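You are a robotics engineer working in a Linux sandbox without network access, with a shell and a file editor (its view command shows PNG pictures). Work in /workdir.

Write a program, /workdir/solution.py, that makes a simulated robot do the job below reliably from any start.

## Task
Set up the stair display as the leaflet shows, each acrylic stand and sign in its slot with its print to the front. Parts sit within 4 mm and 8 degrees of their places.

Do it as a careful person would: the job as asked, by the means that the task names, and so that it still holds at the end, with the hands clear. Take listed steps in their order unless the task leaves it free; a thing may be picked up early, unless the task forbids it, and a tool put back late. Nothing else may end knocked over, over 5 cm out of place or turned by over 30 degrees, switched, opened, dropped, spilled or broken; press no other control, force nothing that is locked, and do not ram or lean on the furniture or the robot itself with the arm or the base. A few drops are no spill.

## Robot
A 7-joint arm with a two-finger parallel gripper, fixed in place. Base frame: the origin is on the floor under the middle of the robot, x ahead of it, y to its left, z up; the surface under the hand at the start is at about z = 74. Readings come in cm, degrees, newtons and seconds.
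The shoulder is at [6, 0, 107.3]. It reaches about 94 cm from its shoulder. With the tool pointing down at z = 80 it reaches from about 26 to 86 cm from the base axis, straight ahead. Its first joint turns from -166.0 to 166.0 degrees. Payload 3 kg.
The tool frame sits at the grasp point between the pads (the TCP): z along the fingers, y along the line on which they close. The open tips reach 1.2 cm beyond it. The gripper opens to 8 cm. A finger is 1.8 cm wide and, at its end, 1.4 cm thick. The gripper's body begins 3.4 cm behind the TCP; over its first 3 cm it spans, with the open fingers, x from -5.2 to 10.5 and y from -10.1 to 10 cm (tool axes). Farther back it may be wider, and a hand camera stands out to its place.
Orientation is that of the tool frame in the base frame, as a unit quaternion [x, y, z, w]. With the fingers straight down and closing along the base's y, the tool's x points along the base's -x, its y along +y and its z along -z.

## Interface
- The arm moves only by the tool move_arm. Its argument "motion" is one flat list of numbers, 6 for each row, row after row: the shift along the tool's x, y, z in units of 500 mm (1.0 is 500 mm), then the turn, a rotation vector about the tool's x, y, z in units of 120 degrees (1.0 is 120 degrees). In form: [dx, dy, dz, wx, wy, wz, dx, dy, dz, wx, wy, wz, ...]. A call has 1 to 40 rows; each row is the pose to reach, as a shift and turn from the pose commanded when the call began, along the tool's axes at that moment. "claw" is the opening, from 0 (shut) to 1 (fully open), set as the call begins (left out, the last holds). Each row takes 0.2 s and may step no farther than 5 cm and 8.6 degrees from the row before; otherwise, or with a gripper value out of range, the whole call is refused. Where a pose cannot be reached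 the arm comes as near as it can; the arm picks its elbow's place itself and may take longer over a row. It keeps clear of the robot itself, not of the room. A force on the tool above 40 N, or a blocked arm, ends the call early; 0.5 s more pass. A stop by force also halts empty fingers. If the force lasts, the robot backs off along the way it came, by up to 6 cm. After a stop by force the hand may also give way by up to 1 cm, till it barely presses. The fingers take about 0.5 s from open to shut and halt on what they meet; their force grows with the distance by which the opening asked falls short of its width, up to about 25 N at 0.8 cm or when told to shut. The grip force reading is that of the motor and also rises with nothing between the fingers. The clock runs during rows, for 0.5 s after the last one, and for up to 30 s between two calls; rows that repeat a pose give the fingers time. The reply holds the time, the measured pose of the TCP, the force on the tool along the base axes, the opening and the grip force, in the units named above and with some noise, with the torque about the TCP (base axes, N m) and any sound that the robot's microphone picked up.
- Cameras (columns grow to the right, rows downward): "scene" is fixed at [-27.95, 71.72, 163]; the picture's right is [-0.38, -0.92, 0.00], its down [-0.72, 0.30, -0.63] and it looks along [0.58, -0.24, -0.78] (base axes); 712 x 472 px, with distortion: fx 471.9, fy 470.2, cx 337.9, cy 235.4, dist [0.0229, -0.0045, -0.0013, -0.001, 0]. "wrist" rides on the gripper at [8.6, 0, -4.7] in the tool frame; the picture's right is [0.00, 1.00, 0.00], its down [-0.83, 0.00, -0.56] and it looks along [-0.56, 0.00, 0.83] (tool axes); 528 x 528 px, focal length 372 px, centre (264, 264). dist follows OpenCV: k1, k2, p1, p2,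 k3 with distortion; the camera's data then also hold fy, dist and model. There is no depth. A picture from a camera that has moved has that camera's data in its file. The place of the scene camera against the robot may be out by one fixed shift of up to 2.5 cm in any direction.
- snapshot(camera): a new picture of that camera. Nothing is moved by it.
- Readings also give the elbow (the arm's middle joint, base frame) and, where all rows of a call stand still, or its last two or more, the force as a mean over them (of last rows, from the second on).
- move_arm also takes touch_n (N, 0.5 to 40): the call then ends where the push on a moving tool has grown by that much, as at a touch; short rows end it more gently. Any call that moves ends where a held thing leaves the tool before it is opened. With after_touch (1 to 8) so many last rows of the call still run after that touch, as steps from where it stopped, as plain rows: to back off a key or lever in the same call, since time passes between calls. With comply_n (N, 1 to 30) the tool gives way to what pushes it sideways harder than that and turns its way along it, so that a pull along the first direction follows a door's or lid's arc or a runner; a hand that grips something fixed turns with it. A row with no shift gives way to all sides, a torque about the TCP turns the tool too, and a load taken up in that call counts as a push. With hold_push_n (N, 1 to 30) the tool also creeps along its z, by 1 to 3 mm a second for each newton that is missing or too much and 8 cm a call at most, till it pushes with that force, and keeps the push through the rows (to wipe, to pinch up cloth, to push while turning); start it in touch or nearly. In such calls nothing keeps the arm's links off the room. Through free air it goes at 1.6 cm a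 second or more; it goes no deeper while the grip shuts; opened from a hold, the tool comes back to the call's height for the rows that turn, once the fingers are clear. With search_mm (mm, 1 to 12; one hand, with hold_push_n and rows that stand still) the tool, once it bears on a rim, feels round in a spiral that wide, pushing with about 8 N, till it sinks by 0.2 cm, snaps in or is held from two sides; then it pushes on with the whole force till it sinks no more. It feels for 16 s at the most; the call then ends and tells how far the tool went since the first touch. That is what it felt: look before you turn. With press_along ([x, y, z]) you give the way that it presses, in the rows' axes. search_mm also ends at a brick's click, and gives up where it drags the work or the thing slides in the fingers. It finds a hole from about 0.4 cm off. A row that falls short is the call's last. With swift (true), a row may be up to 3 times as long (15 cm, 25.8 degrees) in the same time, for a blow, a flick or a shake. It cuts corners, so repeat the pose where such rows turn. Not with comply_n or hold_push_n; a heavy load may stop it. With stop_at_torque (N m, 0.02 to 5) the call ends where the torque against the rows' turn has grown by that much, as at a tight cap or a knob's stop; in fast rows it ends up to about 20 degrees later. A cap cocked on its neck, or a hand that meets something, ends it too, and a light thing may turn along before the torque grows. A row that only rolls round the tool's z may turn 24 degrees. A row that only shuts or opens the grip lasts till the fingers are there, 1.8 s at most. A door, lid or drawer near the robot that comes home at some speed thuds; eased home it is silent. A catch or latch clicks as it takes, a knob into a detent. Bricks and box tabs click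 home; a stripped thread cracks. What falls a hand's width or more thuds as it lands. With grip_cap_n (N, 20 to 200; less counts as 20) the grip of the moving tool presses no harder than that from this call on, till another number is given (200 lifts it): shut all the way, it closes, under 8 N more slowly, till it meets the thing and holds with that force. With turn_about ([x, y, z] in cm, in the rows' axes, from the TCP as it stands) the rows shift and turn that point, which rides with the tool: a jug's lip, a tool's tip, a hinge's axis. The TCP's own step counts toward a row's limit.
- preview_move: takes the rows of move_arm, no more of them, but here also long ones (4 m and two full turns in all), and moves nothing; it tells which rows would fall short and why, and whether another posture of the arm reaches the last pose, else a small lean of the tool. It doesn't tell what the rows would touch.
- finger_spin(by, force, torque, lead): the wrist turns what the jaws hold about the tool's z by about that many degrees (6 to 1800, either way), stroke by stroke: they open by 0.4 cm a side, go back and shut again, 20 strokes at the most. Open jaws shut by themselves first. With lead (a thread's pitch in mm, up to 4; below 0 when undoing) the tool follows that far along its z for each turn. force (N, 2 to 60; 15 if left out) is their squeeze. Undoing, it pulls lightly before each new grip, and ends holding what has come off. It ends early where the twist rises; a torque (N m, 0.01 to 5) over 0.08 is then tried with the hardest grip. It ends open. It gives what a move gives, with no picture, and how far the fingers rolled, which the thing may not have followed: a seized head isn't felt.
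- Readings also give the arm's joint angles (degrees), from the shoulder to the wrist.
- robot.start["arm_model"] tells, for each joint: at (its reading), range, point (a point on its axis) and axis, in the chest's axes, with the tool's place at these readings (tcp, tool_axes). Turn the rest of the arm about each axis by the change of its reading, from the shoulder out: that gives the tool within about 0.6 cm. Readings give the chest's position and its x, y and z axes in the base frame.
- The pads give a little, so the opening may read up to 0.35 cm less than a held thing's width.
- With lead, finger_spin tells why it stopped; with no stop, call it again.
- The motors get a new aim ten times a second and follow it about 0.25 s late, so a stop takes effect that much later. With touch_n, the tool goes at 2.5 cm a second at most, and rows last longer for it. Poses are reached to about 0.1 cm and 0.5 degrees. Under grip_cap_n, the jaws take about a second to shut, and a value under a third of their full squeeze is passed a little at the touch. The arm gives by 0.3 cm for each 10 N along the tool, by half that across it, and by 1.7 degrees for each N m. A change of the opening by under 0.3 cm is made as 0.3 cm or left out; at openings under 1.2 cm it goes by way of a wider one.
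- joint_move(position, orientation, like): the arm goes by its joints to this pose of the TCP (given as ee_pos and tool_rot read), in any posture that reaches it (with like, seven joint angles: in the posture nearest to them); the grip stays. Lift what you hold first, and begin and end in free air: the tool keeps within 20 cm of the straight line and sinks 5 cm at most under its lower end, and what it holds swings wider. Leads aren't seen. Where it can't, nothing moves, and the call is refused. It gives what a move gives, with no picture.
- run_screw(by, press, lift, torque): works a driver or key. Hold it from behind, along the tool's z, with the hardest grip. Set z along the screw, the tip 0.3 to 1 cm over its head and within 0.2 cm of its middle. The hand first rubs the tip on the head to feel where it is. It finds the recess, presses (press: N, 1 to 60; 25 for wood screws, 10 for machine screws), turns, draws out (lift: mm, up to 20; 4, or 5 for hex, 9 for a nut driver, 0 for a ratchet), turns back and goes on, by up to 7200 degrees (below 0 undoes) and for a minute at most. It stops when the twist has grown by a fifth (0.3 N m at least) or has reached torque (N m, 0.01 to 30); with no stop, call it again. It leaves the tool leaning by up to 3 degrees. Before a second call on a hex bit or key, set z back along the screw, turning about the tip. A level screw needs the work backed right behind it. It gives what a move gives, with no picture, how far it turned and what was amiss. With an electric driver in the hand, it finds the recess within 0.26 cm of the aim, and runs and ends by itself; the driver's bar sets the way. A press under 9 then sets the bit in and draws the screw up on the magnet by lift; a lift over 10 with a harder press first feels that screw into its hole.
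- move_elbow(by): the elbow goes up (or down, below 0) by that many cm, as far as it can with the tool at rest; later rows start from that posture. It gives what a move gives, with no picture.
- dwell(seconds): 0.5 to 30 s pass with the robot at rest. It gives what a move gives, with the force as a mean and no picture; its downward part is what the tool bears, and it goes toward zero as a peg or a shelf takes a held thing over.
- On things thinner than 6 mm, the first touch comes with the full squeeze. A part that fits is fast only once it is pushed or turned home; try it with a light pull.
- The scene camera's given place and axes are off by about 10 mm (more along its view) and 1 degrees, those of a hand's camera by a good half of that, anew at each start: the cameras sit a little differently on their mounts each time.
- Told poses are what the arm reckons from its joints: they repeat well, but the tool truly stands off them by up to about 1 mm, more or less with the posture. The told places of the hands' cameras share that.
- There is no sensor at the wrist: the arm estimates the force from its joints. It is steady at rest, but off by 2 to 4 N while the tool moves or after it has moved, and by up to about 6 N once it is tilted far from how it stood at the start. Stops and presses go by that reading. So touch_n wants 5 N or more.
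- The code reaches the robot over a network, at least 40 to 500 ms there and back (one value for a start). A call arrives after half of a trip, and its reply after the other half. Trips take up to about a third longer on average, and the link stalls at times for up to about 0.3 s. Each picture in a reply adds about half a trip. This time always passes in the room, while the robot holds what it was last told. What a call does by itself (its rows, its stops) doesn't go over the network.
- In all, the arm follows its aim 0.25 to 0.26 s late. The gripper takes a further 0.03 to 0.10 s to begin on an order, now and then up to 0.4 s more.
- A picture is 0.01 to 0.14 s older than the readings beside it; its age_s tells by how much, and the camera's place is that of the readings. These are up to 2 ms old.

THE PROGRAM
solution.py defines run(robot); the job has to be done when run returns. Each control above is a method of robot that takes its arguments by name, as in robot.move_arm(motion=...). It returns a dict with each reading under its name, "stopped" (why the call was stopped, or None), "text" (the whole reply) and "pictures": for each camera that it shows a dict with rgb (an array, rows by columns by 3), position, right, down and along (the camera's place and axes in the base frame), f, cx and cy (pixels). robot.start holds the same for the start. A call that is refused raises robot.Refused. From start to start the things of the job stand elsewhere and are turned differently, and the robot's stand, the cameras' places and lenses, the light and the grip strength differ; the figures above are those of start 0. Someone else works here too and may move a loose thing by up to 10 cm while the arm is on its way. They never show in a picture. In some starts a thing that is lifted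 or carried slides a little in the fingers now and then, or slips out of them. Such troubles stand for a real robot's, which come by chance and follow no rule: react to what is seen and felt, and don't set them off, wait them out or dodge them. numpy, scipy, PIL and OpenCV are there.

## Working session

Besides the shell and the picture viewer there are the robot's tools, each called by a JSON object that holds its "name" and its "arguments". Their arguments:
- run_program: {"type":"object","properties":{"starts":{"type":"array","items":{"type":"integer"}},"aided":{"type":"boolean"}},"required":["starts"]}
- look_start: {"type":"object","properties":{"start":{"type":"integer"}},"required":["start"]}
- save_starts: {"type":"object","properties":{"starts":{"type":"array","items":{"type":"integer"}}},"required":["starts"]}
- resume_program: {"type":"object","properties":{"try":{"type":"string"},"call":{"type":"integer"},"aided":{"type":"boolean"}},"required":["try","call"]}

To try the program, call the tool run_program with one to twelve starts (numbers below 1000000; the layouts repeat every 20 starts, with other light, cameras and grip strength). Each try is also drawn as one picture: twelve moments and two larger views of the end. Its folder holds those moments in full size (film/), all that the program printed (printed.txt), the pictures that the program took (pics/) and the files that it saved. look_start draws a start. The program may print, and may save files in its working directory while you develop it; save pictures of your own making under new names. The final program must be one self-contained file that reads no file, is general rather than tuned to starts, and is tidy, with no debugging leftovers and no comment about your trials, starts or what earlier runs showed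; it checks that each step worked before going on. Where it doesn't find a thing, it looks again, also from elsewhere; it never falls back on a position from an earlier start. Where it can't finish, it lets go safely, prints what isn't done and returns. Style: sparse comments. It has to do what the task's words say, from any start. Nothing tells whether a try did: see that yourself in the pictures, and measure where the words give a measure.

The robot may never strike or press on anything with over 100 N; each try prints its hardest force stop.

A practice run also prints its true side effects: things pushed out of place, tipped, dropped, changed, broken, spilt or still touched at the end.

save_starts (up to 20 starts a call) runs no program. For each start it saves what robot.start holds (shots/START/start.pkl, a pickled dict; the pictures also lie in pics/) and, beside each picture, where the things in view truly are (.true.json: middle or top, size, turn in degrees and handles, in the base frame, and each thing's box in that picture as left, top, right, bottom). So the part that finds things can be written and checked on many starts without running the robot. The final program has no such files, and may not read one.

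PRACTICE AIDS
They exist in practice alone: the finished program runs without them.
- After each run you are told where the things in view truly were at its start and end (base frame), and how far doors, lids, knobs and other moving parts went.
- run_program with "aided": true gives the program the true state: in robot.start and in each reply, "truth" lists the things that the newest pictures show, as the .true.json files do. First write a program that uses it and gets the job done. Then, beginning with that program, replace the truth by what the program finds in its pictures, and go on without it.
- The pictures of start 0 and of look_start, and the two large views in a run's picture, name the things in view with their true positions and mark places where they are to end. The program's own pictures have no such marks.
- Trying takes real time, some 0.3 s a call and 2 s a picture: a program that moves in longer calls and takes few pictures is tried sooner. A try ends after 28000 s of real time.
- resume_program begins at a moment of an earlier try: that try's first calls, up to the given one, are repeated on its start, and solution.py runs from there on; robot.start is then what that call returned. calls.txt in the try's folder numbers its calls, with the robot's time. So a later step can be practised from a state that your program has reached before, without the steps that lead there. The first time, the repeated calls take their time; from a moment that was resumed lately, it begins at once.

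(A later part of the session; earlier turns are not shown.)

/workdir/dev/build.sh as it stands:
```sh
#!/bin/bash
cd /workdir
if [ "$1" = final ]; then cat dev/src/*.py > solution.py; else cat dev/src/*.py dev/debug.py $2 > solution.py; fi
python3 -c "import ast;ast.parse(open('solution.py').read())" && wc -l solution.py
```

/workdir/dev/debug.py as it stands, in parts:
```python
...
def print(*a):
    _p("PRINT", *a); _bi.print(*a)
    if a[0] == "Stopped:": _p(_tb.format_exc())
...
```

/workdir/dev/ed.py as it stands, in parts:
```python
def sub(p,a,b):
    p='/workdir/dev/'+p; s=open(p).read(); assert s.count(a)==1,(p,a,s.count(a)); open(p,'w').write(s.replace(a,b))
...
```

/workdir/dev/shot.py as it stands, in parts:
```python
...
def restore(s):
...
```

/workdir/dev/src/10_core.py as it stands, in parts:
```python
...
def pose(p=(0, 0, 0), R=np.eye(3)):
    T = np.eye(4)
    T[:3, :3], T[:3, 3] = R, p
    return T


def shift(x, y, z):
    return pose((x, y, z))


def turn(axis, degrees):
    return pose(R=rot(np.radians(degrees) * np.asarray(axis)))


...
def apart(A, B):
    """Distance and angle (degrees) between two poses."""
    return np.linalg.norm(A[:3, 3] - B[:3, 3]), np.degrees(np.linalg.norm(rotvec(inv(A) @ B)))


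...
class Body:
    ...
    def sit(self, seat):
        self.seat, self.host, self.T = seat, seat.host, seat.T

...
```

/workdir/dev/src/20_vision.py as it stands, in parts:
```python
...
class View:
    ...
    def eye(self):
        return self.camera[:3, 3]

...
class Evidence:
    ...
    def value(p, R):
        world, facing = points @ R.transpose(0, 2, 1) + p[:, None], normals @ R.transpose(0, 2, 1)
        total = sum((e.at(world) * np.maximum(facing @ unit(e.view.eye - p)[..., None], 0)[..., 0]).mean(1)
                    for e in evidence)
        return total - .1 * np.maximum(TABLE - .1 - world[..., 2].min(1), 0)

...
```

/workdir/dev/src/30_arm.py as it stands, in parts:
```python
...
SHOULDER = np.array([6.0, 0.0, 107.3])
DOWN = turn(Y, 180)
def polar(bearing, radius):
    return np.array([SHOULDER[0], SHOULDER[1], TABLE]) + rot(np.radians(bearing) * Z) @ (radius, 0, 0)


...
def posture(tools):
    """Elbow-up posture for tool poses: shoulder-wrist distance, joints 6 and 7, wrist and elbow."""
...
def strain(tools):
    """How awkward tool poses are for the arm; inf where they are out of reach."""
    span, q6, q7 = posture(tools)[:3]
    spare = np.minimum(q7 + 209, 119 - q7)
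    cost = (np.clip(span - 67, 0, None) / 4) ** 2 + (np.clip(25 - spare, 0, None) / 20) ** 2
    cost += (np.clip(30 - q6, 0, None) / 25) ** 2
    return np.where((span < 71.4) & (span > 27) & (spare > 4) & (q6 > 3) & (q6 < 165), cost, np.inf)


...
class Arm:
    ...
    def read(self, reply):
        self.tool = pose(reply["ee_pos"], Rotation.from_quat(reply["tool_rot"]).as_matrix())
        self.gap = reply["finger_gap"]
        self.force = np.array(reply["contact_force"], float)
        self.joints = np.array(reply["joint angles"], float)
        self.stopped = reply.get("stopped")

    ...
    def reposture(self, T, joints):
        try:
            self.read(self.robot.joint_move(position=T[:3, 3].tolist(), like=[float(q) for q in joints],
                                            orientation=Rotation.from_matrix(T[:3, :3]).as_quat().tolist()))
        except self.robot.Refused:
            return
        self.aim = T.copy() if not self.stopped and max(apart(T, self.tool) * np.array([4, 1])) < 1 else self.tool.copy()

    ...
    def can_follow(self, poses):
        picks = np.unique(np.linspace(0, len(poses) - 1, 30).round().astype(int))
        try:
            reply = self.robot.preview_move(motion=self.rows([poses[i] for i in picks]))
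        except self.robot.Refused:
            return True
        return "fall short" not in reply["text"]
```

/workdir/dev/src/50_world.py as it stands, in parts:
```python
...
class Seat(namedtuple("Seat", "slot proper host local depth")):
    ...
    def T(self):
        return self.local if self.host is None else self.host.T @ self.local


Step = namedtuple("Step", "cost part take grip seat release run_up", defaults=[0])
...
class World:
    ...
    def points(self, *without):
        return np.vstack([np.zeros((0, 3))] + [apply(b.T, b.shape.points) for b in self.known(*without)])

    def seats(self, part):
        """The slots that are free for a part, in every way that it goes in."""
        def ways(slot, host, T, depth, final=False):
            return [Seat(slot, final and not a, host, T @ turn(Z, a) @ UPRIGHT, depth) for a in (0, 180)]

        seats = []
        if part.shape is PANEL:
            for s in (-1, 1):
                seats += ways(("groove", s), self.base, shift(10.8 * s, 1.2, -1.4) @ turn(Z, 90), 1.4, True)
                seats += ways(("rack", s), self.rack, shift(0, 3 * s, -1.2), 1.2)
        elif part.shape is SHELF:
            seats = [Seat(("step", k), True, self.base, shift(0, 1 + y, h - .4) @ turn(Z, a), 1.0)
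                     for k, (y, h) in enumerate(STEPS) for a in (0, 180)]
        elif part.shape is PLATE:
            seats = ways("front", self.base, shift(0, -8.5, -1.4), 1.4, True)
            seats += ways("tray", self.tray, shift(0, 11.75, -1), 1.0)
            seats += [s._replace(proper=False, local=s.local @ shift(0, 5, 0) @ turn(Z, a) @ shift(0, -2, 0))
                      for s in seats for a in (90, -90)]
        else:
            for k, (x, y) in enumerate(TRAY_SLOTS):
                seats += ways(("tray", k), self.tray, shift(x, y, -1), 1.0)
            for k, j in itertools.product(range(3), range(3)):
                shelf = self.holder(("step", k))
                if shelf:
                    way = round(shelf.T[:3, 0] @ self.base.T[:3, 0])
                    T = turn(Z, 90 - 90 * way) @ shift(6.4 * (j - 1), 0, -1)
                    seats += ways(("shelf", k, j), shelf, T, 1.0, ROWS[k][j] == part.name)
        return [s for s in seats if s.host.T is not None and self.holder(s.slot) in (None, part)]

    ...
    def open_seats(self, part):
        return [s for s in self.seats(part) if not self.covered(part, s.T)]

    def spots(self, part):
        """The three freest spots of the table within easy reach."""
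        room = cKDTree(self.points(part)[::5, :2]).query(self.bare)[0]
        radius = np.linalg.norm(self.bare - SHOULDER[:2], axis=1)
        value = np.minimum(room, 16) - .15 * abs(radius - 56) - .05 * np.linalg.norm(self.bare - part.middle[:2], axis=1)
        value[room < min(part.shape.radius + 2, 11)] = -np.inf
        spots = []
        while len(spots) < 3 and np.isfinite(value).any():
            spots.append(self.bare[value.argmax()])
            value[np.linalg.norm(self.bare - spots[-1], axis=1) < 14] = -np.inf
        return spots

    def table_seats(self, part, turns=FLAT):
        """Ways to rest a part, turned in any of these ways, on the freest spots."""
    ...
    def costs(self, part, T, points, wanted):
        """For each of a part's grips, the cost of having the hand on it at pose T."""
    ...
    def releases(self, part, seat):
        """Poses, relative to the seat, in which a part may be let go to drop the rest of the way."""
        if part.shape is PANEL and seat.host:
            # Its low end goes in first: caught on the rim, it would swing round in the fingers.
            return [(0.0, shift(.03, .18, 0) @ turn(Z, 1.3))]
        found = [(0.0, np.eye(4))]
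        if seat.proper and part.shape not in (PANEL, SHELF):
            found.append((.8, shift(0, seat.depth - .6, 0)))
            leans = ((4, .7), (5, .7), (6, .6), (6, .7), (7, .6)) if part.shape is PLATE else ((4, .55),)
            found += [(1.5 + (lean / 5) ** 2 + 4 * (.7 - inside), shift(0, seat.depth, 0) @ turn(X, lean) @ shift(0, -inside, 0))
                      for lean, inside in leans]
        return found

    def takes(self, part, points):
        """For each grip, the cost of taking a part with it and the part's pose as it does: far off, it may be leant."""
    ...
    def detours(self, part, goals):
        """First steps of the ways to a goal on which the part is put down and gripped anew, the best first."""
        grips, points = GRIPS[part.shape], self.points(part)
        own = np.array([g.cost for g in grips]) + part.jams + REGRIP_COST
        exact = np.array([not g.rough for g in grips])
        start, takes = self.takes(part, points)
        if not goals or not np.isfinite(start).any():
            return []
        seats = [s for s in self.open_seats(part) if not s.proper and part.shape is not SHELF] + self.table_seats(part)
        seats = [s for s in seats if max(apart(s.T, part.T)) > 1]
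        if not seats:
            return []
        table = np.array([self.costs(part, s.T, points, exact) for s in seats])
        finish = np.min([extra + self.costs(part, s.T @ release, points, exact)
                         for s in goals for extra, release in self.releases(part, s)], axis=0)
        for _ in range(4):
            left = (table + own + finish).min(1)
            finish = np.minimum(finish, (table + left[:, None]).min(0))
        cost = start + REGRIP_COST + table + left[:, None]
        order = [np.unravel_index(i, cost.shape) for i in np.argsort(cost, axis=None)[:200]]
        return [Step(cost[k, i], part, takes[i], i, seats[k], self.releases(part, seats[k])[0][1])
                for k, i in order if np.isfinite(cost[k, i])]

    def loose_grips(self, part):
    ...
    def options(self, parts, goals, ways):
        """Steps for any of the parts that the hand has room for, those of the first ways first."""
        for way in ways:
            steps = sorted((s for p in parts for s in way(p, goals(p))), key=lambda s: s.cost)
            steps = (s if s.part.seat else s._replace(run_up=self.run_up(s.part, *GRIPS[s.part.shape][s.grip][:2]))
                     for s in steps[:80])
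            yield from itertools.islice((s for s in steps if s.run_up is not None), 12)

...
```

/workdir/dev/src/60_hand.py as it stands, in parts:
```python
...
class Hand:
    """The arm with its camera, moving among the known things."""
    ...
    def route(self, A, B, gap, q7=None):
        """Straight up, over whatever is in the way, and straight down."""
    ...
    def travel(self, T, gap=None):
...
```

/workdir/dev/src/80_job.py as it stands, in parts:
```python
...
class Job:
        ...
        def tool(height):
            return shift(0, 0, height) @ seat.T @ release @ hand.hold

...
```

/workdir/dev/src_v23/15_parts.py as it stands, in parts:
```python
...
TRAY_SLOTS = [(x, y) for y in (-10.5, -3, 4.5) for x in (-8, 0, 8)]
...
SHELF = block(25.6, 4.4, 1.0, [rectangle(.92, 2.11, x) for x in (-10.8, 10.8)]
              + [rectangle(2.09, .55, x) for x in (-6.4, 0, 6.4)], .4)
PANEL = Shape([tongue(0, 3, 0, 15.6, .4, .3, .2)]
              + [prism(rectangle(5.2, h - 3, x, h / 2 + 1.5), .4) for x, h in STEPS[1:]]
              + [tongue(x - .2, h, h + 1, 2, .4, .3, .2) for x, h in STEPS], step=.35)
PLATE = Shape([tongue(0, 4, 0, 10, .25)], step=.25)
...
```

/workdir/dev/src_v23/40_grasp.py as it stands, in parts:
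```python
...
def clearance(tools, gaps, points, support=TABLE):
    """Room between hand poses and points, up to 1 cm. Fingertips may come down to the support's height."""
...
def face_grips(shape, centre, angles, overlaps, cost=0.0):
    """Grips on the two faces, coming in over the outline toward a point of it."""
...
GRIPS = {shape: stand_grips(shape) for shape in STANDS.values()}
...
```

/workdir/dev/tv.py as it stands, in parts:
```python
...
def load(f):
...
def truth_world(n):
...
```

```bash
cd /workdir; cat > dev/t48.py <<'E'
exec(open('/workdir/dev/t33.py').read().split('for d in sorted')[0])
W=pickle.load(open('/tmp/worlds.pkl','rb'))
for n in map(int,sys.argv[1:]):
    w=restore(W[n][0])[1]; w.bare=W[n][1]; part=w.plate; part.seat=part.host=None; part.T=w.table_seats(part,[np.eye(4)])[0].T
    grips=GRIPS[PLATE]; exact=np.array([not g.rough for g in grips]); pts=w.points(part)
    ang=lambda g: (int(round(np.degrees(np.arctan2(g.tool[0,2],-g.tool[1,2])))) if g.width<1 else f"f{int(round(np.degrees(np.arcsin(g.tool[0,2]))))}")
    print(n)
    for s in w.open_seats(part):
        c=np.min([w.costs(part,s.T@r,pts,exact) for _,r in w.releases(part,s)],axis=0)
        c2=w.costs(part,s.T,w.points(part,w.leaflet),exact)
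        A=sorted({str(ang(grips[i])) for i in np.flatnonzero(np.isfinite(c))}); B=sorted({str(ang(grips[i])) for i in np.flatnonzero(np.isfinite(c2))}-set(A))
        print('  ',s.slot,s.proper,round(s.T[2,0]),*A,'| no leaflet:',*B)
E
python3 dev/t48.py 8 9 12 3 5
```

```text
8
   front True 0 -15 -7 0 15 7 | no leaflet:
   front False 0 | no leaflet:
   tray False 0 -15 -35 -45 -55 -7 0 15 35 45 7 | no leaflet:
   tray False 0 -15 -35 -45 -7 0 15 35 45 55 7 | no leaflet:
   front False 1 -90 f-35 f-42 f-48 | no leaflet:
   front False -1 90 f35 f42 f48 | no leaflet:
   front False 1 -90 f-35 f-42 f-48 | no leaflet:
   front False -1 90 f35 f42 f48 | no leaflet:
   tray False 1 -35 -45 -55 -90 | no leaflet:
   tray False -1 35 45 55 90 | no leaflet:
   tray False 1 -35 -45 -55 -90 | no leaflet:
   tray False -1 35 45 55 90 | no leaflet:
9
   front True 0 -15 -7 0 15 7 | no leaflet:
   front False 0 | no leaflet:
   tray False 0 -15 -35 -45 -7 0 15 35 45 55 7 | no leaflet: -55
   tray False 0 -15 -35 -45 -55 -7 0 15 35 45 7 | no leaflet: 55
   front False 1 -90 | no leaflet:
   front False -1 90 | no leaflet:
   front False 1 -90 | no leaflet:
   front False -1 90 | no leaflet:
   tray False 1 -35 -45 -55 -90 | no leaflet:
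   tray False -1 35 45 55 90 | no leaflet:
   tray False 1 -35 -45 -55 -90 | no leaflet:
   tray False -1 35 45 55 90 | no leaflet:
12
   front True 0 -15 -7 0 15 7 | no leaflet:
   front False 0 | no leaflet:
   tray False 0 -15 -35 -45 -55 -7 0 15 35 7 | no leaflet:
   tray False 0 -15 -35 -7 0 15 35 45 55 7 | no leaflet:
   front False 1 -90 | no leaflet:
   front False -1 90 | no leaflet:
   front False 1 -90 | no leaflet:
   front False -1 90 | no leaflet:
   tray False 1 -35 -45 -55 -90 | no leaflet:
   tray False -1 35 45 55 90 | no leaflet:
   tray False 1 -35 -45 -55 -90 | no leaflet:
   tray False -1 35 45 55 90 | no leaflet:
3
   front True 0 -15 -7 0 15 7 | no leaflet:
   front False 0 | no leaflet:
   tray False 0 | no leaflet:
   tray False 0 | no leaflet:
   front False 1 -90 | no leaflet:
   front False -1 90 | no leaflet:
   front False 1 -90 | no leaflet:
   front False -1 90 | no leaflet:
   tray False 1 -35 -45 -55 f-35 f-48 | no leaflet:
   tray False -1 f35 f48 | no leaflet:
   tray False 1 f-35 f-48 | no leaflet:
   tray False -1 35 45 55 f35 f48 | no leaflet:
5
   front True 0 -15 -7 0 7 | no leaflet:
   front False 0 | no leaflet:
   tray False 0 -15 -35 -45 -55 -7 0 15 35 45 55 7 | no leaflet:
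   tray False 0 -15 -35 -45 -55 -7 0 15 35 45 55 7 | no leaflet:
   front False 1 -90 f-35 f-42 f-48 | no leaflet:
   front False -1 90 f35 f42 f48 | no leaflet:
   front False 1 -90 f-35 f-42 f-48 | no leaflet:
   front False -1 90 f35 f42 f48 | no leaflet:
   tray False 1 -35 -45 -55 -90 | no leaflet:
   tray False -1 35 45 55 90 | no leaflet:
   tray False 1 -35 -45 -55 -90 | no leaflet:
   tray False -1 35 45 55 90 | no leaflet:
```

```bash
cd /workdir; python3 - <<'E'
import pickle,glob
s=pickle.load(open(sorted(glob.glob('shots/*/start.pkl'))[0],'rb'))
m=s['arm_model']; print([j['range'] for j in (m['joints'] if isinstance(m,dict) and 'joints' in m else m)])
E
cat > /tmp/hook.py <<'E'
def run(robot):
    hand=Hand(robot,World()); arm=hand.arm
    for r,az,tilt,tw in [(70,0,42,0),(70,8,42,0),(70,17,42,0),(68,8,42,180),(68,-17,42,180),(64,0,55,0),(64,12,55,0),(60,20,42,180),(60,5,48,180)]:
        home=pose(polar(0,52)+42*Z)@DOWN; arm.reposture(home,(0,10,0,100,0,10,0))
        T=pose(polar(20,r)+22*Z)@turn(Z,20+az)@turn(Y,-tilt)@turn(Z,tw)@DOWN
        _,q6,q7=posture(T[None])[:3]
        ok=arm.can_follow(hand.route(arm.aim,T,8,arm.joints[6]))
        try: hand.travel(T); e='ok'
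        except Trouble as t: e=str(t)
        a=np.round(apart(T,arm.tool),2); q=arm.joints.round()
        try: hand.travel(home); e2='ok'
        except Trouble as t: e2=str(t)
        _bi.print(r,az,tilt,tw,q6.round(),q7.round(),ok,e[:70],a,q,e2[:30],arm.joints.round()[[2,4]])
E
dev/build.sh dev /tmp/hook.py
```

```text
2211 solution.pyTraceback (most recent call last):
  File "<stdin>", line 3, in <module>
TypeError: string indices must be integers, not 'str'
```

{"name": "run_program", "arguments": {"starts": [9], "aided": true}}

```text
start 9: the program ran to its end; ended at 100 s after 36 calls; force stops 0; side effects: none; picture: runs/040_start9/film.png
truly, at the start (base frame, cm): display base middle [56.1, 21.5, 75.1], turned -87.0 degrees; stepped side panel middle [70.2, 54.2, 80.6], turned -84.0 degrees; stepped side panel middle [76.2, 54.8, 80.6], turned -84.0 degrees; slotted shelf middle [44.2, 52.1, 74.5], turned -91.0 degrees; slotted shelf middle [51.7, 56.0, 74.5], turned -86.0 degrees; slotted shelf middle [61.1, 50.8, 74.5], turned -100.0 degrees; frog acrylic stand middle [59.7, -7.1, 77.9], turned -88.0 degrees; price sign middle [67.4, -14.9, 77.7], turned -88.0 degrees; bird acrylic stand middle [66.9, 1.1, 77.7], turned -88.0 degrees; cat acrylic stand middle [52.4, -15.4, 78.0], turned -88.0 degrees; rabbit acrylic stand middle [67.2, -6.9, 78.3], turned -88.0 degrees; bear acrylic stand middle [51.9, 0.6, 77.9], turned -88.0 degrees; cloud acrylic stand middle [59.9, -15.1, 77.7], turned -88.0 degrees; star acrylic stand middle [52.2, -7.4, 78.0], turned -88.0 degrees; fish acrylic stand middle [59.4, 0.8, 77.7], turned -88.0 degrees; name plate middle [74.5, -6.6, 77.0], turned -88.0 degrees
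truly, at the end (base frame, cm): display base middle [56.1, 21.5, 75.1], turned -87.0 degrees; stepped side panel middle [70.2, 54.2, 80.6], turned -84.0 degrees; stepped side panel middle [76.2, 54.8, 80.6], turned -84.0 degrees; slotted shelf middle [44.2, 52.1, 74.5], turned -91.0 degrees; slotted shelf middle [51.7, 56.0, 74.5], turned -86.0 degrees; slotted shelf middle [61.1, 50.8, 74.5], turned -100.0 degrees; frog acrylic stand middle [59.7, -7.1, 77.9], turned -88.0 degrees; price sign middle [67.4, -14.9, 77.7], turned -88.0 degrees; bird acrylic stand middle [66.9, 1.1, 77.7], turned -88.0 degrees; cat acrylic stand middle [52.4, -15.4, 78.0], turned -88.0 degrees; rabbit acrylic stand middle [67.2, -6.9, 78.3], turned -88.0 degrees; bear acrylic stand middle [51.9, 0.6, 77.9], turned -88.0 degrees; cloud acrylic stand middle [59.9, -15.1, 77.7], turned -88.0 degrees; star acrylic stand middle [52.2, -7.4, 78.0], turned -88.0 degrees; fish acrylic stand middle [59.4, 0.8, 77.7], turned -88.0 degrees; name plate middle [74.5, -6.6, 77.0], turned -88.0 degrees
70 0 42 0 [-7.] [-0.] True ok [0.04 0.16] [ 19.  25.  -0. 120.  -9.  -7.   8.] ok [0. 0.]
70 8 42 0 [-11.] [-145.] True ok [0.04 0.11] [  3.  26.  20. 119.  14.  -6. -25.] ok [-1. -0.]
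70 17 42 0 [4.] [-120.] True ok [0.06 0.23] [ -3.  27.  28. 116.  41.  -0. -60.] ok [-3. -0.]
68 8 42 180 [-8.] [-191.] True ok [0.03 0.27] [  -0.   24.   20.  124.   -1.   -8. -191.] ok [0. 0.]
68 -17 42 180 [3.] [-53.] True ok [0.03 0.28] [ 20.  22.  -5. 115. -74.   7. -95.] ok [1. 0.]
64 0 55 0 [-33.] [0.] True ok [0.01 0.15] [ 21.  23.  -1. 135.  -1. -33.   1.] ok [-8. -1.]
64 12 55 0 [-33.] [15.] True ok [0.04 0.1 ] [  20.   18.    3.  117.  140.   12. -147.] ok [-0.  0.]
60 20 42 180 [6.] [45.] True ok [0.06 0.15] [  5.  12.  21. 128.  90.   6.  76.] ok [-1. -0.]
60 5 48 180 [-26.] [-171.] True ok [0.01 0.18] [ -21.   21.   46.  141.   19.  -26. -210.] ok [26.  4.]
```

```bash
cd /workdir/dev; python3 - <<'E'
exec(open('ed.py').read())
sub('src/30_arm.py','''    cost += (np.clip(30 - q6, 0, None) / 25) ** 2
    return np.where((span < 71.4) & (span > 27) & (spare > 4) & (q6 > 3) & (q6 < 165), cost, np.inf)''','''    cost += (np.clip(30 - q6, 0, None) / 25) ** 2 + 8 * (q6 < 3)
    return np.where((span < 71.4) & (span > 27) & (spare > 4) & (q6 > -22) & (q6 < 165), cost, np.inf)''')
E
cd ..; dev/build.sh;  (python3 dev/t47.py plate 0 > /tmp/a.txt & python3 dev/t47.py plate 1 > /tmp/b.txt; wait); sort -n /tmp/a.txt /tmp/b.txt | tr '\n' ';'; python3 dev/t48.py 3
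```

```text
2198 solution.py
0 -70 71 plate0:32 plate180:32;1 -56 64 plate0:31 plate180:31;2 -70 70 plate0:32 plate180:32;3 -70 82 plate0:None plate180:None;4 -70 65 plate0:31 plate180:31;5 -80 71 plate0:40 plate180:40;6 -72 73 plate0:33 plate180:33;7 -77 79 plate0:42 plate180:42;8 -92 75 plate0:42 plate180:42;9 -81 69 plate0:44 plate180:44;10 -82 71 plate0:39 plate180:39;11 -68 80 plate0:33 plate180:33;12 -73 68 plate0:41 plate180:41;13 -71 65 plate0:41 plate180:41;14 -74 71 plate0:40 plate180:40;15 -73 60 plate0:31 plate180:31;16 -89 67 plate0:None plate180:None;18 -65 78 plate0:33 plate180:33;19 -51 66 plate0:31 plate180:31;3
   front True 0 -15 -7 0 15 7 | no leaflet:
   front False 0 | no leaflet:
   tray False 0 | no leaflet:
   tray False 0 | no leaflet:
   front False 1 -90 | no leaflet:
   front False -1 90 | no leaflet:
   front False 1 -90 | no leaflet:
   front False -1 90 | no leaflet:
   tray False 1 -35 -45 -55 f-35 f-42 f-48 | no leaflet:
   tray False -1 f35 f42 f48 | no leaflet:
   tray False 1 f-35 f-42 f-48 | no leaflet:
   tray False -1 35 45 55 f35 f42 f48 | no leaflet:
```

```bash
cd /workdir; sed -i 's/(q6 > -22)/(q6 > -30)/' dev/src/30_arm.py; dev/build.sh; (python3 dev/t47.py plate,price,frog,bird,cat,rabbit,bear,cloud,star,fish 0 > /tmp/a.txt & python3 dev/t47.py plate,price,frog,bird,cat,rabbit,bear,cloud,star,fish 1 > /tmp/b.txt; wait); sort -n /tmp/a.txt /tmp/b.txt | python3 -c "
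import sys
for l in sys.stdin:
    w=l.split(); print(w[:3],[x for x in w[3:] if 'None' in x or int(x.split(':')[1])>(45 if 'plate' in x else 28)])"
```

```text
2198 solution.py
['0', '-70', '71'] []
['1', '-56', '64'] []
['2', '-70', '70'] []
['3', '-70', '82'] ['plate0:None', 'plate180:None']
['4', '-70', '65'] []
['5', '-80', '71'] ['frog180:31', 'bird180:31', 'fish180:None']
['6', '-72', '73'] []
['7', '-77', '79'] []
['8', '-92', '75'] ['price0:None', 'price180:None', 'frog0:None', 'frog180:None', 'bird180:33', 'cat0:None', 'cat180:None', 'rabbit0:None', 'rabbit180:None', 'bear0:None', 'bear180:None', 'fish0:None']
['9', '-81', '69'] ['frog180:29']
['10', '-82', '71'] ['bird180:30']
['11', '-68', '80'] []
['12', '-73', '68'] []
['13', '-71', '65'] []
['14', '-74', '71'] []
['15', '-73', '60'] []
['16', '-89', '67'] []
['18', '-65', '78'] []
['19', '-51', '66'] []
```

```bash
cd /workdir/dev; python3 - <<'E'
exec(open('ed.py').read())
sub('src/50_world.py','''        else:
            for k, (x, y) in enumerate(TRAY_SLOTS):''','''        else:
            seats = ways("front", self.base, shift(0, -8.5, -1.4), 1.4)
            for k, (x, y) in enumerate(TRAY_SLOTS):''')
E
cd ..; dev/build.sh; N=price,frog,bird,cat,rabbit,bear,cloud,star,fish; (python3 dev/t47.py $N x 5 > /tmp/a.txt & python3 dev/t47.py $N x 8 > /tmp/b.txt; wait); cat /tmp/a.txt /tmp/b.txt
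```

```text
2199 solution.py
5 -80 71 price0:6 price180:19 frog0:6 frog180:28 bird0:6 bird180:28 cat0:5 cat180:17 rabbit0:5 rabbit180:17 bear0:5 bear180:18 cloud0:7 cloud180:17 star0:7 star180:17 fish0:7 fish180:22
8 -92 75 price0:None price180:None frog0:None frog180:None bird0:8 bird180:33 cat0:None cat180:None rabbit0:None rabbit180:None bear0:None bear180:None cloud0:18 cloud180:7 star0:17 star180:7 fish0:None fish180:7
```

```bash
cd /workdir; cat > dev/t49.py <<'E'
exec(open('/workdir/dev/t33.py').read().split('for d in sorted')[0])
W=pickle.load(open('/tmp/worlds.pkl','rb')); n=int(sys.argv[1])
w=restore(W[n][0])[1]; w.bare=W[n][1]; part=[p for p in w.parts if sys.argv[2] in p.name][0]; part.seat=part.host=None
w.plate.sit(next(s for s in w.seats(w.plate) if s.slot=='tray'))
grips=GRIPS[part.shape]; idx=[i for i,g in enumerate(grips) if g.flat and not g.rough and g.tool[2,2]<0 and g.tool[1,2]<-.3]
part.T=w.table_seats(part,[np.eye(4)])[0].T; pts=w.points(part)
want=np.zeros(len(grips),bool); want[idx]=1
print('tilt',[(round(np.degrees(np.arcsin(-grips[i].tool[1,2]))),'camTop' if grips[i].tool[1,0]>0 else 'camFace') for i in idx])
print('table',np.min([w.costs(part,s.T,pts,want)[idx] for s in w.table_seats(part)],axis=0).round(1))
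for s in w.open_seats(part):
    tools=s.T@np.array([grips[i].tool for i in idx]); sp,q6,q7=posture(tools)[:3]; room=clearance(tools,[grips[i].width+.55 for i in idx],pts)
    print(s.slot,' '.join(f"{a:.0f}/{b:.0f}/{c:.0f}/{r:.1f}" for a,b,c,r in list(zip(sp,q6,q7,room))[:8]))
E
python3 dev/t49.py 8 cat
```

```text
tilt [(50, 'camTop'), (50, 'camFace'), (45, 'camTop'), (45, 'camFace'), (40, 'camTop'), (40, 'camFace'), (35, 'camTop'), (35, 'camFace'), (25, 'camTop'), (25, 'camFace')]
table [inf 2.8 inf 1.  inf 0.8 inf 0.6 inf 0.3]
front 50/53/-34/1.0 50/53/-214/0.5 51/58/-32/0.9 51/58/-212/-0.5 51/62/-30/0.9 51/62/-210/-1.4 52/67/-28/0.9 52/67/-208/-2.3
front 49/50/35/0.0 49/50/-145/0.0 49/54/32/0.0 49/54/-148/-0.5 50/59/30/0.0 50/59/-150/-1.4 51/64/28/-0.4 51/64/-152/-2.3
('tray', 0) 38/-41/-179/0.0 38/-41/1/0.0 38/-49/-178/0.0 38/-49/2/-0.3 38/-56/-177/0.0 38/-56/3/-1.2 39/-64/-177/0.0 39/-64/3/-2.1
('tray', 0) 62/83/6/1.0 62/83/-174/0.0 64/90/6/1.0 64/90/-174/-0.3 65/98/6/1.0 65/98/-174/-1.2 67/105/7/0.8 67/105/-173/-2.1
('tray', 1) 36/-43/-180/1.0 36/-43/0/0.7 37/-51/-179/1.0 37/-51/1/-0.3 37/-59/-179/1.0 37/-59/1/-1.2 38/-66/-179/1.0 38/-66/1/-2.1
('tray', 1) 61/82/2/1.0 61/82/-178/0.0 63/90/2/1.0 63/90/-178/-0.3 65/97/2/1.0 65/97/-178/-1.2 67/104/2/0.8 67/104/-178/-2.1
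('tray', 2) 37/-43/-181/1.0 37/-43/-1/0.7 37/-51/-181/1.0 37/-51/-1/-0.3 37/-58/-182/1.0 37/-58/-2/-1.2 38/-66/-182/1.0 38/-66/-2/-2.1
('tray', 2) 61/83/-3/1.0 61/83/-183/0.0 63/90/-3/1.0 63/90/-183/-0.3 65/97/-3/1.0 65/97/-183/-1.2 67/105/-3/0.8 67/105/-183/-2.1
('tray', 3) 44/-32/-184/-1.6 44/-32/-4/-1.5 44/-40/-182/-2.0 44/-40/-2/-0.3 45/-47/-181/-1.8 45/-47/-1/-1.2 45/-54/-180/-1.1 45/-54/-0/-2.1
('tray', 3) 69/97/7/1.0 69/97/-173/0.0 71/108/7/1.0 71/108/-173/-0.3 73/121/8/1.0 73/121/-172/-1.2 75/125/8/0.8 75/125/-172/-2.1
('tray', 4) 43/-34/-181/1.0 43/-34/-1/0.0 43/-41/-180/1.0 43/-41/-0/-0.3 43/-49/-180/1.0 43/-49/-0/-1.2 44/-56/-180/0.8 44/-56/0/-2.1
('tray', 4) 68/96/2/1.0 68/96/-178/0.0 70/105/2/1.0 70/105/-178/-0.3 72/121/2/1.0 72/121/-178/-1.2 74/125/2/0.8 74/125/-178/-2.1
('tray', 5) 43/-33/-178/1.0 43/-33/2/0.0 43/-41/-179/1.0 43/-41/1/-0.3 44/-48/-180/1.0 44/-48/0/-1.2 44/-55/-180/0.8 44/-55/-0/-2.1
('tray', 5) 68/96/-3/1.0 68/96/-183/0.0 70/106/-4/1.0 70/106/-184/-0.3 72/121/-4/1.0 72/121/-184/-1.2 74/125/-4/0.8 74/125/-184/-2.1
('tray', 6) 51/-23/-191/1.0 51/-23/-11/0.0 51/-31/-187/-0.0 51/-31/-7/-0.3 51/-38/-185/-0.6 51/-38/-5/-1.2 52/-44/-184/-0.8 52/-44/-4/-2.1
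('tray', 6) 76/112/7/1.0 76/112/-173/0.3 78/117/7/1.0 78/117/-173/-0.3 80/121/8/0.3 80/121/-172/-1.2 82/126/8/0.0 82/126/-172/-2.1
('tray', 7) 50/-24/-182/1.0 50/-24/-2/0.0 50/-32/-182/1.0 50/-32/-2/-0.3 50/-39/-181/1.0 50/-39/-1/-1.2 50/-46/-181/0.9 50/-46/-1/-2.1
('tray', 7) 76/113/2/0.1 76/113/-178/0.3 78/117/2/0.0 78/117/-178/-0.3 80/122/2/0.0 80/122/-178/-1.2 81/126/2/0.0 81/126/-178/-2.1
('tray', 8) 50/-24/-175/1.0 50/-24/5/0.0 50/-32/-177/1.0 50/-32/3/-0.3 50/-39/-178/1.0 50/-39/2/-1.2 51/-46/-178/0.9 51/-46/2/-2.1
('tray', 8) 76/113/-4/1.0 76/113/-184/0.3 78/117/-4/1.0 78/117/-184/-0.3 80/122/-4/1.0 80/122/-184/-1.2 82/126/-4/0.7 82/126/-184/-2.1
('shelf', 1, 0) 53/54/-48/0.5 53/54/132/0.5 53/58/-44/0.5 53/58/-224/0.5 54/62/-42/0.5 54/62/-222/0.5 54/67/-39/0.5 54/67/-219/0.5
('shelf', 1, 0) 55/63/44/0.0 55/63/-136/0.0 56/67/42/0.0 56/67/-138/0.0 57/71/40/0.0 57/71/-140/0.0 58/76/38/0.0 58/76/-142/0.0
```

```bash
cd /workdir; cat > /tmp/hook.py <<'E'
def run(robot):
    hand=Hand(robot,World()); arm=hand.arm
    for r,az,tilt in [(52,80,40),(65,-90,45),(60,0,0),(78,20,20),(50,180,40)]:
      for want in (-214,-224,124,134):
        home=pose(polar(0,52)+42*Z)@DOWN; arm.reposture(home,(0,10,0,100,0,10,0))
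        Ts=np.array([pose(polar(20,r)+20*Z)@turn(Z,20+az)@turn(Y,-tilt)@turn(Z,tw)@DOWN for tw in range(360)])
        q7=posture(Ts)[2]; T=Ts[abs(q7-want).argmin()]
        ok=arm.can_follow(hand.route(arm.aim,T,8,arm.joints[6]))
        try: hand.travel(T); e='ok'
        except Trouble as t: e=str(t)
        a=np.round(apart(T,arm.tool),2); q=arm.joints.round()
        try: hand.travel(home); e2='ok'
        except Trouble as t: e2=str(t)
        _bi.print(r,az,tilt,want,ok,e[:70],a,q[[1,2,6]],e2[:30])
E
dev/build.sh dev /tmp/hook.py
```

```text
2213 solution.py
```

{"name": "run_program", "arguments": {"starts": [9], "aided": true}}

```text
start 9: the program ran to its end; ended at 315 s after 86 calls; force stops 0; side effects: none; picture: runs/041_start9/film.png
truly, at the start (base frame, cm): display base middle [56.1, 21.5, 75.1], turned -87.0 degrees; stepped side panel middle [70.2, 54.2, 80.6], turned -84.0 degrees; stepped side panel middle [76.2, 54.8, 80.6], turned -84.0 degrees; slotted shelf middle [44.2, 52.1, 74.5], turned -91.0 degrees; slotted shelf middle [51.7, 56.0, 74.5], turned -86.0 degrees; slotted shelf middle [61.1, 50.8, 74.5], turned -100.0 degrees; frog acrylic stand middle [59.7, -7.1, 77.9], turned -88.0 degrees; price sign middle [67.4, -14.9, 77.7], turned -88.0 degrees; bird acrylic stand middle [66.9, 1.1, 77.7], turned -88.0 degrees; cat acrylic stand middle [52.4, -15.4, 78.0], turned -88.0 degrees; rabbit acrylic stand middle [67.2, -6.9, 78.3], turned -88.0 degrees; bear acrylic stand middle [51.9, 0.6, 77.9], turned -88.0 degrees; cloud acrylic stand middle [59.9, -15.1, 77.7], turned -88.0 degrees; star acrylic stand middle [52.2, -7.4, 78.0], turned -88.0 degrees; fish acrylic stand middle [59.4, 0.8, 77.7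], turned -88.0 degrees; name plate middle [74.5, -6.6, 77.0], turned -88.0 degrees
truly, at the end (base frame, cm): display base middle [56.1, 21.5, 75.1], turned -87.0 degrees; stepped side panel middle [70.2, 54.2, 80.6], turned -84.0 degrees; stepped side panel middle [76.2, 54.8, 80.6], turned -84.0 degrees; slotted shelf middle [44.2, 52.1, 74.5], turned -91.0 degrees; slotted shelf middle [51.7, 56.0, 74.5], turned -86.0 degrees; slotted shelf middle [61.1, 50.8, 74.5], turned -100.0 degrees; frog acrylic stand middle [59.7, -7.1, 77.9], turned -88.0 degrees; price sign middle [67.4, -14.9, 77.7], turned -88.0 degrees; bird acrylic stand middle [66.9, 1.1, 77.7], turned -88.0 degrees; cat acrylic stand middle [52.4, -15.4, 78.0], turned -88.0 degrees; rabbit acrylic stand middle [67.2, -6.9, 78.3], turned -88.0 degrees; bear acrylic stand middle [51.9, 0.6, 77.9], turned -88.0 degrees; cloud acrylic stand middle [59.9, -15.1, 77.7], turned -88.0 degrees; star acrylic stand middle [52.2, -7.4, 78.0], turned -88.0 degrees; fish acrylic stand middle [59.4, 0.8, 77.7], turned -88.0 degrees; name plate middle [74.5, -6.6, 77.0], turned -88.0 degrees
52 80 40 -214 True ok [0.1  0.36] [ -43. -101. -175.] ok
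52 80 40 -224 True ok [0.03 0.11] [  23.   69. -208.] ok
52 80 40 124 True ok [0.04 0.34] [ 17. -59. 118.] ok
52 80 40 134 False the arm did not get there (None) [1.92 4.28] [ 66. -94. 119.] ok
65 -90 45 -214 True ok [0.02 0.12] [  36.   30. -209.] ok
65 -90 45 -224 False the arm did not get there (None) [0.94 5.63] [  58.   72. -209.] ok
65 -90 45 124 True ok [0.07 0.08] [ 33. -19. 119.] ok
65 -90 45 134 True ok [0.06 0.35] [ 40. -44. 119.] ok
60 0 0 -214 True ok [0.04 0.19] [  19.   18. -209.] ok
60 0 0 -224 True ok [0.04 0.12] [  25.   46. -209.] ok
60 0 0 124 True ok [0.03 0.12] [ 19. -24. 117.] ok
60 0 0 134 True ok [0.03 0.21] [ 27. -50. 116.] ok
78 20 20 -214 True ok [0.05 0.22] [  44.   26. -199.] ok
78 20 20 -224 True ok [0.02 0.35] [  44.   28. -207.] ok
78 20 20 124 True ok [0.04 0.23] [ 42. -14. 117.] ok
78 20 20 134 True ok [0.04 0.24] [ 46. -32. 119.] ok
50 180 40 -214 True ok [0.05 0.33] [  27.   19. -209.] ok
50 180 40 -224 True ok [0.02 0.12] [  35.   47. -209.] ok
50 180 40 124 True ok [0.06 0.22] [ 27. -20. 118.] ok
50 180 40 134 True ok [0.03 0.22] [ 36. -50. 117.] ok
```

```bash
cd /workdir; cat dev/t8.py | head -40; cd dev; python3 - <<'E'
exec(open('ed.py').read())
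sub('src/30_arm.py','''+ 8 * (q6 < 3)
    return np.where((span < 71.4) & (span > 27) & (spare > 4)''','''+ 8 * ((q6 < 3) | (spare < 4))
    return np.where((span < 71.4) & (span > 27) & (spare > -7)''')
E
cd ..; dev/build.sh; N=price,frog,bird,cat,rabbit,bear,cloud,star,fish; (python3 dev/t47.py plate x 3 > /tmp/a.txt & python3 dev/t47.py $N x 8 > /tmp/b.txt; wait); cat /tmp/a.txt /tmp/b.txt
```

```text
exec(open('/workdir/dev/tv.py').read())
print({k:len(v) for k,v in zip(list(STANDS)+['panel','shelf','plate'],GRIPS.values())})
order=sys.argv[1].split(',')
for n in map(int,sys.argv[2:]):
    w=truth_world(n); t0=time.time(); out=[]
    w.bare=np.array([w.base.T[:2,3]*k for k in (.6,.7)])
    for nm in ['side panel']*2+['shelf']*3+order+['name plate']:
        parts=[p for p in w.parts if p.name==nm and p.T is not None and not (p.seat and p.seat.proper)]
        if not parts: out.append('none'); continue
        def goals(p):
            g=[s for s in w.seats(p) if s.proper]
            return [s for s in g if s.slot==g[0].slot] if nm=='shelf' else g
        for k in range(4):
            if not goals(parts[0]): break
            st=sorted([s for p in parts for s in w.steps(p,goals(p))],key=lambda s:s.cost)
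            if not st: st=sorted([s for p in parts for s in w.detours(p,goals(p))[:1]],key=lambda s:s.cost)
            if not st: out.append(nm+' FAIL'); parts[0].sit(goals(parts[0])[0]); break
            st=st[0]; out.append(show(st) if len(sys.argv)<4 else f"{st.cost:.1f}{'' if st.seat.proper else '*'}"); st.part.sit(st.seat)
            if st.seat.proper: break
    print(n,round(time.time()-t0,1),*out,sep='\n' if len(sys.argv)<4 else ' ')
2199 solution.py
3 -70 82 plate0:None plate180:None
8 -92 75 price0:16 price180:29 frog0:20 frog180:38 bird0:8 bird180:33 cat0:30 cat180:32 rabbit0:15 rabbit180:28 bear0:15 bear180:29 cloud0:18 cloud180:7 star0:17 star180:7 fish0:32 fish180:7
```

```bash
cd /workdir; cat > dev/t50.py <<'E'
exec(open('/workdir/dev/t33.py').read().split('for d in sorted')[0])
W=pickle.load(open('/tmp/worlds.pkl','rb')); n=3
w=restore(W[n][0])[1]; w.bare=W[n][1]; part=w.plate; part.seat=part.host=None; pts=w.points(part)
for s in w.open_seats(part):
  if s.slot=='tray' and abs(s.T[2,0])<.5:
    for x in (-1,1):
      out=[]
      for a in (0,28,35,45,55):
        for g in face_grips(PLATE,np.array([3.2*x,2.2,0]),[-x*a],(1.7,)):
            T=(s.T@g.tool)[None]; sp,q6,q7=posture(T)[:3]; out.append(f"{a}:{sp[0]:.1f}/{q7[0]:.0f}/{clearance(T,[1.3],pts)[0]:.1f}")
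      print(x,*out)
E
python3 dev/t50.py
```

```text
-1 0:73.2/-105/0.7 0:73.2/75/0.7 28:71.6/-85/0.5 28:71.6/95/0.5 35:71.6/-80/0.3 35:71.6/100/0.3 45:71.7/-74/0.2 45:71.7/106/-0.5 55:72.1/-72/0.0 55:72.1/108/-2.6
1 0:75.1/-110/0.5 0:75.1/70/0.5 28:79.5/-121/0.0 28:79.5/59/0.0 35:80.8/-123/0.0 35:80.8/57/0.0 45:82.8/-125/-0.5 45:82.8/55/0.0 55:84.7/-126/-2.6 55:84.7/54/0.0
-1 0:75.1/70/0.5 0:75.1/-110/0.5 28:79.5/59/0.0 28:79.5/-121/0.0 35:80.8/57/0.0 35:80.8/-123/0.0 45:82.8/55/0.0 45:82.8/-125/-0.5 55:84.7/54/0.0 55:84.7/-126/-2.6
1 0:73.2/75/0.7 0:73.2/-105/0.7 28:71.6/95/0.5 28:71.6/-85/0.5 35:71.6/100/0.3 35:71.6/-80/0.3 45:71.7/106/-0.5 45:71.7/-74/0.2 55:72.1/108/-2.6 55:72.1/-72/0.0
```

```bash
cd /workdir/dev; python3 - <<'E'
exec(open('ed.py').read())
sub('src/50_world.py','''        seats = [s for s in seats if max(apart(s.T, part.T)) > 1]
        if not seats:
            return []
        table = np.array([self.costs(part, s.T, points, exact) for s in seats])
''','''        stops = [(extra, s, release) for s in seats if max(apart(s.T, part.T)) > 1 for extra, release in self.releases(part, s)]
        if not stops:
            return []
        table = np.array([extra + self.costs(part, s.T @ release, points, exact) for extra, s, release in stops])
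''')
sub('src/50_world.py','''        return [Step(cost[k, i], part, takes[i], i, seats[k], self.releases(part, seats[k])[0][1])
                for k, i in order if np.isfinite(cost[k, i])]
''','''        return [Step(cost[k, i], part, takes[i], i, *stops[k][1:]) for k, i in order if np.isfinite(cost[k, i])]
''')
sub('src/50_world.py','''        if seat.proper and part.shape not in (PANEL, SHELF):''','''        if seat.T[2, 1] > .9 and (seat.proper or seat.slot == "tray"):''')
E
cd ..; dev/build.sh; python3 dev/t47.py plate x 3 7 11; O=cloud,star,fish,cat,rabbit,bear,frog,bird,price; (python3 dev/t8.py $O 0 1 2 3 4 5 6 7 8 9 > /tmp/a.txt & python3 dev/t8.py $O 10 11 12 13 14 15 16 17 18 19 > /tmp/b.txt; wait); cat /tmp/a.txt /tmp/b.txt | grep -v cloud
```

```text
2198 solution.py
3 -70 82 plate0:None plate180:49
7 -77 79 plate0:42 plate180:42
11 -68 80 plate0:33 plate180:33
0 9.7 0.4 13.1* 0.9 0.1 2.7 0.1 0.0 0.1 0.0 1.7 1.9 2.7 2.1 2.0 2.5 6.7
1 9.8 0.6 2.7 0.1 0.1 0.5 0.0 0.2 0.2 1.6 1.9 3.0 2.4 2.6 3.3 6.7
2 9.9 0.1 1.0 0.1 0.1 4.0 0.0 0.2 0.1 1.4 1.9 2.5 2.9 2.3 2.6 7.1
3 7.6 1.1 4.3 0.1 0.1 0.5 0.0 0.0 0.0 1.4 1.9 2.5 1.9 1.7 2.5 11.7
4 9.3 0.5 13.0* 0.0 0.1 0.1 1.0 0.0 0.3 0.2 1.7 1.9 2.5 2.8 2.4 2.5 6.7
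5 8.4 0.0 0.1 0.1 0.1 0.1 0.0 0.1 0.0 1.7 1.9 2.5 2.5 2.0 2.5 6.8
6 8.7 0.4 1.7 0.1 0.5 1.3 0.0 0.1 0.0 1.4 1.9 2.5 2.9 2.2 2.7 7.2
7 8.6 0.4 1.6 0.1 0.1 0.6 0.0 0.0 0.0 1.7 1.9 2.5 1.8 1.6 2.5 7.4
8 8.9 0.0 0.2 0.1 0.1 0.1 0.0 0.1 0.0 1.4 1.9 2.6 2.6 2.8 2.7 6.7
9 9.2 0.4 1.6 0.1 0.2 0.7 0.0 0.2 0.1 1.4 1.9 2.5 3.0 5.5 2.9 7.5
10 9.1 0.0 0.3 0.1 0.1 0.5 0.0 0.2 0.0 1.4 1.9 2.5 2.5 2.0 2.5 6.7
11 8.9 0.1 1.2 0.1 0.1 0.1 0.0 0.0 0.0 1.7 1.9 2.5 1.7 1.5 2.5 7.9
12 9.1 0.1 0.5 0.1 0.1 0.7 0.0 0.2 0.1 1.4 1.9 2.5 3.1 5.5 2.9 7.6
13 9.4 0.0 0.3 0.1 0.1 0.1 0.1 0.3 0.2 1.4 1.9 2.6 3.0 5.5 2.8 7.2
14 9.2 0.0 0.2 0.1 0.1 0.1 0.0 0.1 0.0 1.7 1.9 2.5 2.2 2.0 2.5 6.7
15 8.4 0.0 0.0 0.1 0.1 0.2 0.2 0.3 0.3 1.7 1.9 2.6 3.2 2.8 2.7 6.7
16 8.4 1.4 3.4 0.1 0.8 1.2 0.1 0.3 0.1 1.5 1.9 2.6 4.5 4.1 4.2 6.7
17 9.0 0.0 0.2 0.1 0.1 0.1 0.1 0.3 0.1 1.7 1.9 2.6 4.4 4.0 3.9 6.7
18 9.7 0.1 11.1* 0.0 0.1 0.2 0.7 0.0 0.0 0.0 1.7 1.9 2.5 1.7 1.6 2.5 7.0
19 7.3 0.0 0.7 0.1 0.9 0.1 0.3 0.2 0.2 1.7 1.9 2.5 6.5 2.6 3.6 7.4
```

```bash
cd /workdir; cat > dev/t51.py <<'E'
exec(open('/workdir/dev/t33.py').read().split('for d in sorted')[0])
W=pickle.load(open('/tmp/worlds.pkl','rb'))
for n in sorted(W):
  if n%2==int(sys.argv[1]):
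    out=[]
    for side in (-1,1):
        w=truth_world(n); w.bare=W[n][1]; a,part=w.panels
        a.sit(next(s for s in w.seats(a) if s.proper and s.slot==('groove',side))); part.seat=part.host=None
        goals=lambda p:[s for s in w.open_seats(p) if s.proper]
        for flip in (0,180):
            seats=w.table_seats(part,[turn(Z,k)@turn(Y,flip) for k in (0,45,90,135)])
            if not seats: out.append('noseat'); continue
            part.T=seats[0].T
            s=next(w.options([part],goals,(w.steps,w.detours)),None); out.append(f"{s and round(s.cost)}")
    print(n,np.round(np.linalg.norm(np.array(w.spots(part))-SHOULDER[:2],axis=1)),*out,flush=True)
E
(python3 dev/t51.py 0 > /tmp/a.txt & python3 dev/t51.py 1 > /tmp/b.txt; wait); sort -n /tmp/a.txt /tmp/b.txt
```

```text
0 [67. 77. 89.] 24 16 5 6
1 [82. 78. 69.] 23 17 23 18
2 [87. 85. 91.] None None None None
3 [84. 95. 73.] 23 None 23 None
4 [83. 70. 86.] 25 24 18 18
5 [84. 84. 65.] 25 28 18 19
6 [86. 59. 88.] 18 None 18 None
7 [65. 76. 96.] 15 19 5 15
8 [84. 82. 67.] 23 18 31 24
9 [55. 67. 79.] 5 15 5 15
10 [75. 55. 67.] 22 5 19 5
11 [67. 79. 90.] 16 17 5 15
12 [80. 64. 85.] 33 32 18 21
13 [77. 60. 81.] 23 21 17 16
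14 [86. 88. 68.] None 18 None 18
15 [77. 57. 80.] 23 15 18 5
16 [55. 66. 85.] 15 5 6 25
18 [76. 69. 89.] 22 22 16 21
19 [44. 57. 71.] 18 6 23 21
```

```bash
cd /workdir; cat > dev/t52.py <<'E'
exec(open('/workdir/dev/t33.py').read().split('for d in sorted')[0])
W=pickle.load(open('/tmp/worlds.pkl','rb'))
for n in map(int,sys.argv[1:]):
  w=truth_world(n); w.bare=W[n][1]; a,part=w.panels
  a.sit(next(s for s in w.seats(a) if s.proper and s.slot==('groove',-1))); part.seat=part.host=None
  grips=GRIPS[part.shape]; pts=w.points(part)
  room = cKDTree(pts[::5, :2]).query(w.bare)[0]; r=np.linalg.norm(w.bare-SHOULDER[:2],axis=1)
  print('layout',n,[(k,room[r<k].max().round(1)) for k in (55,65,75,80)])
  for side in (-1,1):
    idx=[i for i,g in enumerate(grips) if g.flat and not g.rough and g.tool[2,2]*side>0 and g.tool[1,2]<-.5]
    want=np.zeros(len(grips),bool); want[idx]=1
    print(' table',np.min([w.costs(part,s.T,pts,want)[idx] for s in w.table_seats(part)],axis=0).round(1))
    for s in w.open_seats(part):
        tools=s.T@np.array([grips[i].tool for i in idx]); sp,q6,q7=posture(tools)[:3]; room=clearance(tools,[grips[i].width+.55 for i in idx],pts)
        if side==1: print('  ',s.slot,s.proper,' '.join(f"{a:.0f}/{b:.0f}/{c:.0f}/{r:.1f}" for a,b,c,r in list(zip(sp,q6,q7,room))[:4]))
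E
python3 dev/t52.py 2 6 14
```

```text
layout 2 [(55, np.float64(7.7)), (65, np.float64(12.8)), (75, np.float64(13.7)), (80, np.float64(14.1))]
 table [inf 1.3 inf 0.9 inf 0.6]
 table [0.6 inf 0.9 inf 1.3 inf]
   ('rack', -1) False 88/122/-147/1.0 88/122/33/1.0 86/117/-147/1.0 86/117/33/1.0
   ('rack', -1) False 69/38/108/1.0 69/38/-72/1.0 69/36/96/1.0 69/36/-84/1.0
   ('groove', 1) True 56/45/-225/0.7 56/45/-45/1.0 57/39/128/1.0 57/39/-52/1.0
   ('groove', 1) False 69/107/-149/1.0 69/107/31/1.0 68/97/-151/1.0 68/97/29/1.0
   ('rack', 1) False 94/123/-148/1.0 94/123/32/1.0 92/118/-149/1.0 92/118/31/1.0
   ('rack', 1) False 72/40/90/1.0 72/40/-90/1.0 72/42/75/1.0 72/42/-105/1.0
layout 6 [(55, np.float64(8.3)), (65, np.float64(15.5)), (75, np.float64(16.0)), (80, np.float64(16.6))]
 table [inf 1.3 inf 0.9 inf 0.6]
 table [0.6 inf 0.9 inf 1.3 inf]
   ('rack', -1) False 90/121/-144/1.0 90/121/36/1.0 88/116/-145/1.0 88/116/35/1.0
   ('rack', -1) False 71/42/99/1.0 71/42/-81/1.0 71/42/88/1.0 71/42/-92/1.0
   ('groove', 1) True 56/48/-224/0.7 56/48/-44/1.0 56/42/129/1.0 56/42/-51/1.0
   ('groove', 1) False 67/100/-150/1.0 67/100/30/1.0 65/91/-150/1.0 65/91/30/1.0
   ('rack', 1) False 95/122/-146/1.0 95/122/34/1.0 93/117/-147/1.0 93/117/33/1.0
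   ('rack', 1) False 74/43/85/1.0 74/43/-95/1.0 75/44/76/1.0 75/44/-104/1.0
layout 14 [(55, np.float64(7.2)), (65, np.float64(11.7)), (75, np.float64(17.3)), (80, np.float64(17.3))]
 table [inf 1.3 inf 0.9 inf 0.6]
 table [0.6 inf 0.9 inf 1.3 inf]
   ('rack', -1) False 87/129/-189/1.0 87/129/-9/1.0 84/123/-188/1.0 84/123/-8/1.0
   ('rack', -1) False 53/-35/1/1.0 53/-35/-179/1.0 53/-26/2/1.0 53/-26/-178/1.0
   ('groove', 1) True 47/-45/1/-4.3 47/-45/-179/-4.3 46/-35/2/-2.0 46/-35/-178/-2.0
   ('groove', 1) False 80/129/-191/1.0 80/129/-11/1.0 77/123/-191/1.0 77/123/-11/1.0
   ('rack', 1) False 93/130/-188/1.0 93/130/-8/1.0 90/124/-188/1.0 90/124/-8/1.0
   ('rack', 1) False 59/-27/2/1.0 59/-27/-178/1.0 59/-18/3/1.0 59/-18/-177/1.0
```

```bash
cd /workdir/dev; python3 - <<'E'
exec(open('ed.py').read())
sub('src/50_world.py','''        value[room < min(part.shape.radius + 2, 11)] = -np.inf
''','''        value[(room < min(part.shape.radius + 2, 10.5)) | (radius > 76)] = -np.inf
''')
E
cd ..; dev/build.sh; (python3 dev/t51.py 0 > /tmp/a.txt & python3 dev/t51.py 1 > /tmp/b.txt; wait); sort -n /tmp/a.txt /tmp/b.txt
```

```text
2198 solution.py
0 [67. 76.] 24 16 5 6
1 [69. 75. 75.] 16 5 19 5
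2 [62. 73.] 17 16 5 16
3 [73.] 22 5 22 16
4 [70. 58.] 17 17 5 6
5 [65. 75. 75.] 16 15 5 5
6 [59. 70.] 6 15 5 16
7 [65. 76.] 15 19 5 15
8 [67. 75.] 15 5 18 16
9 [55. 67. 75.] 5 15 5 15
10 [75. 55. 67.] 22 5 19 5
11 [67. 76. 76.] 16 17 5 15
12 [64. 74. 75.] 25 25 5 15
13 [60. 70. 75.] 15 14 5 14
14 [68. 75.] 32 29 18 21
15 [57. 67. 76.] 15 15 5 5
16 [55. 66.] 15 5 6 25
18 [76. 69. 76.] 22 22 16 21
19 [44. 57. 71.] 18 6 23 21
```

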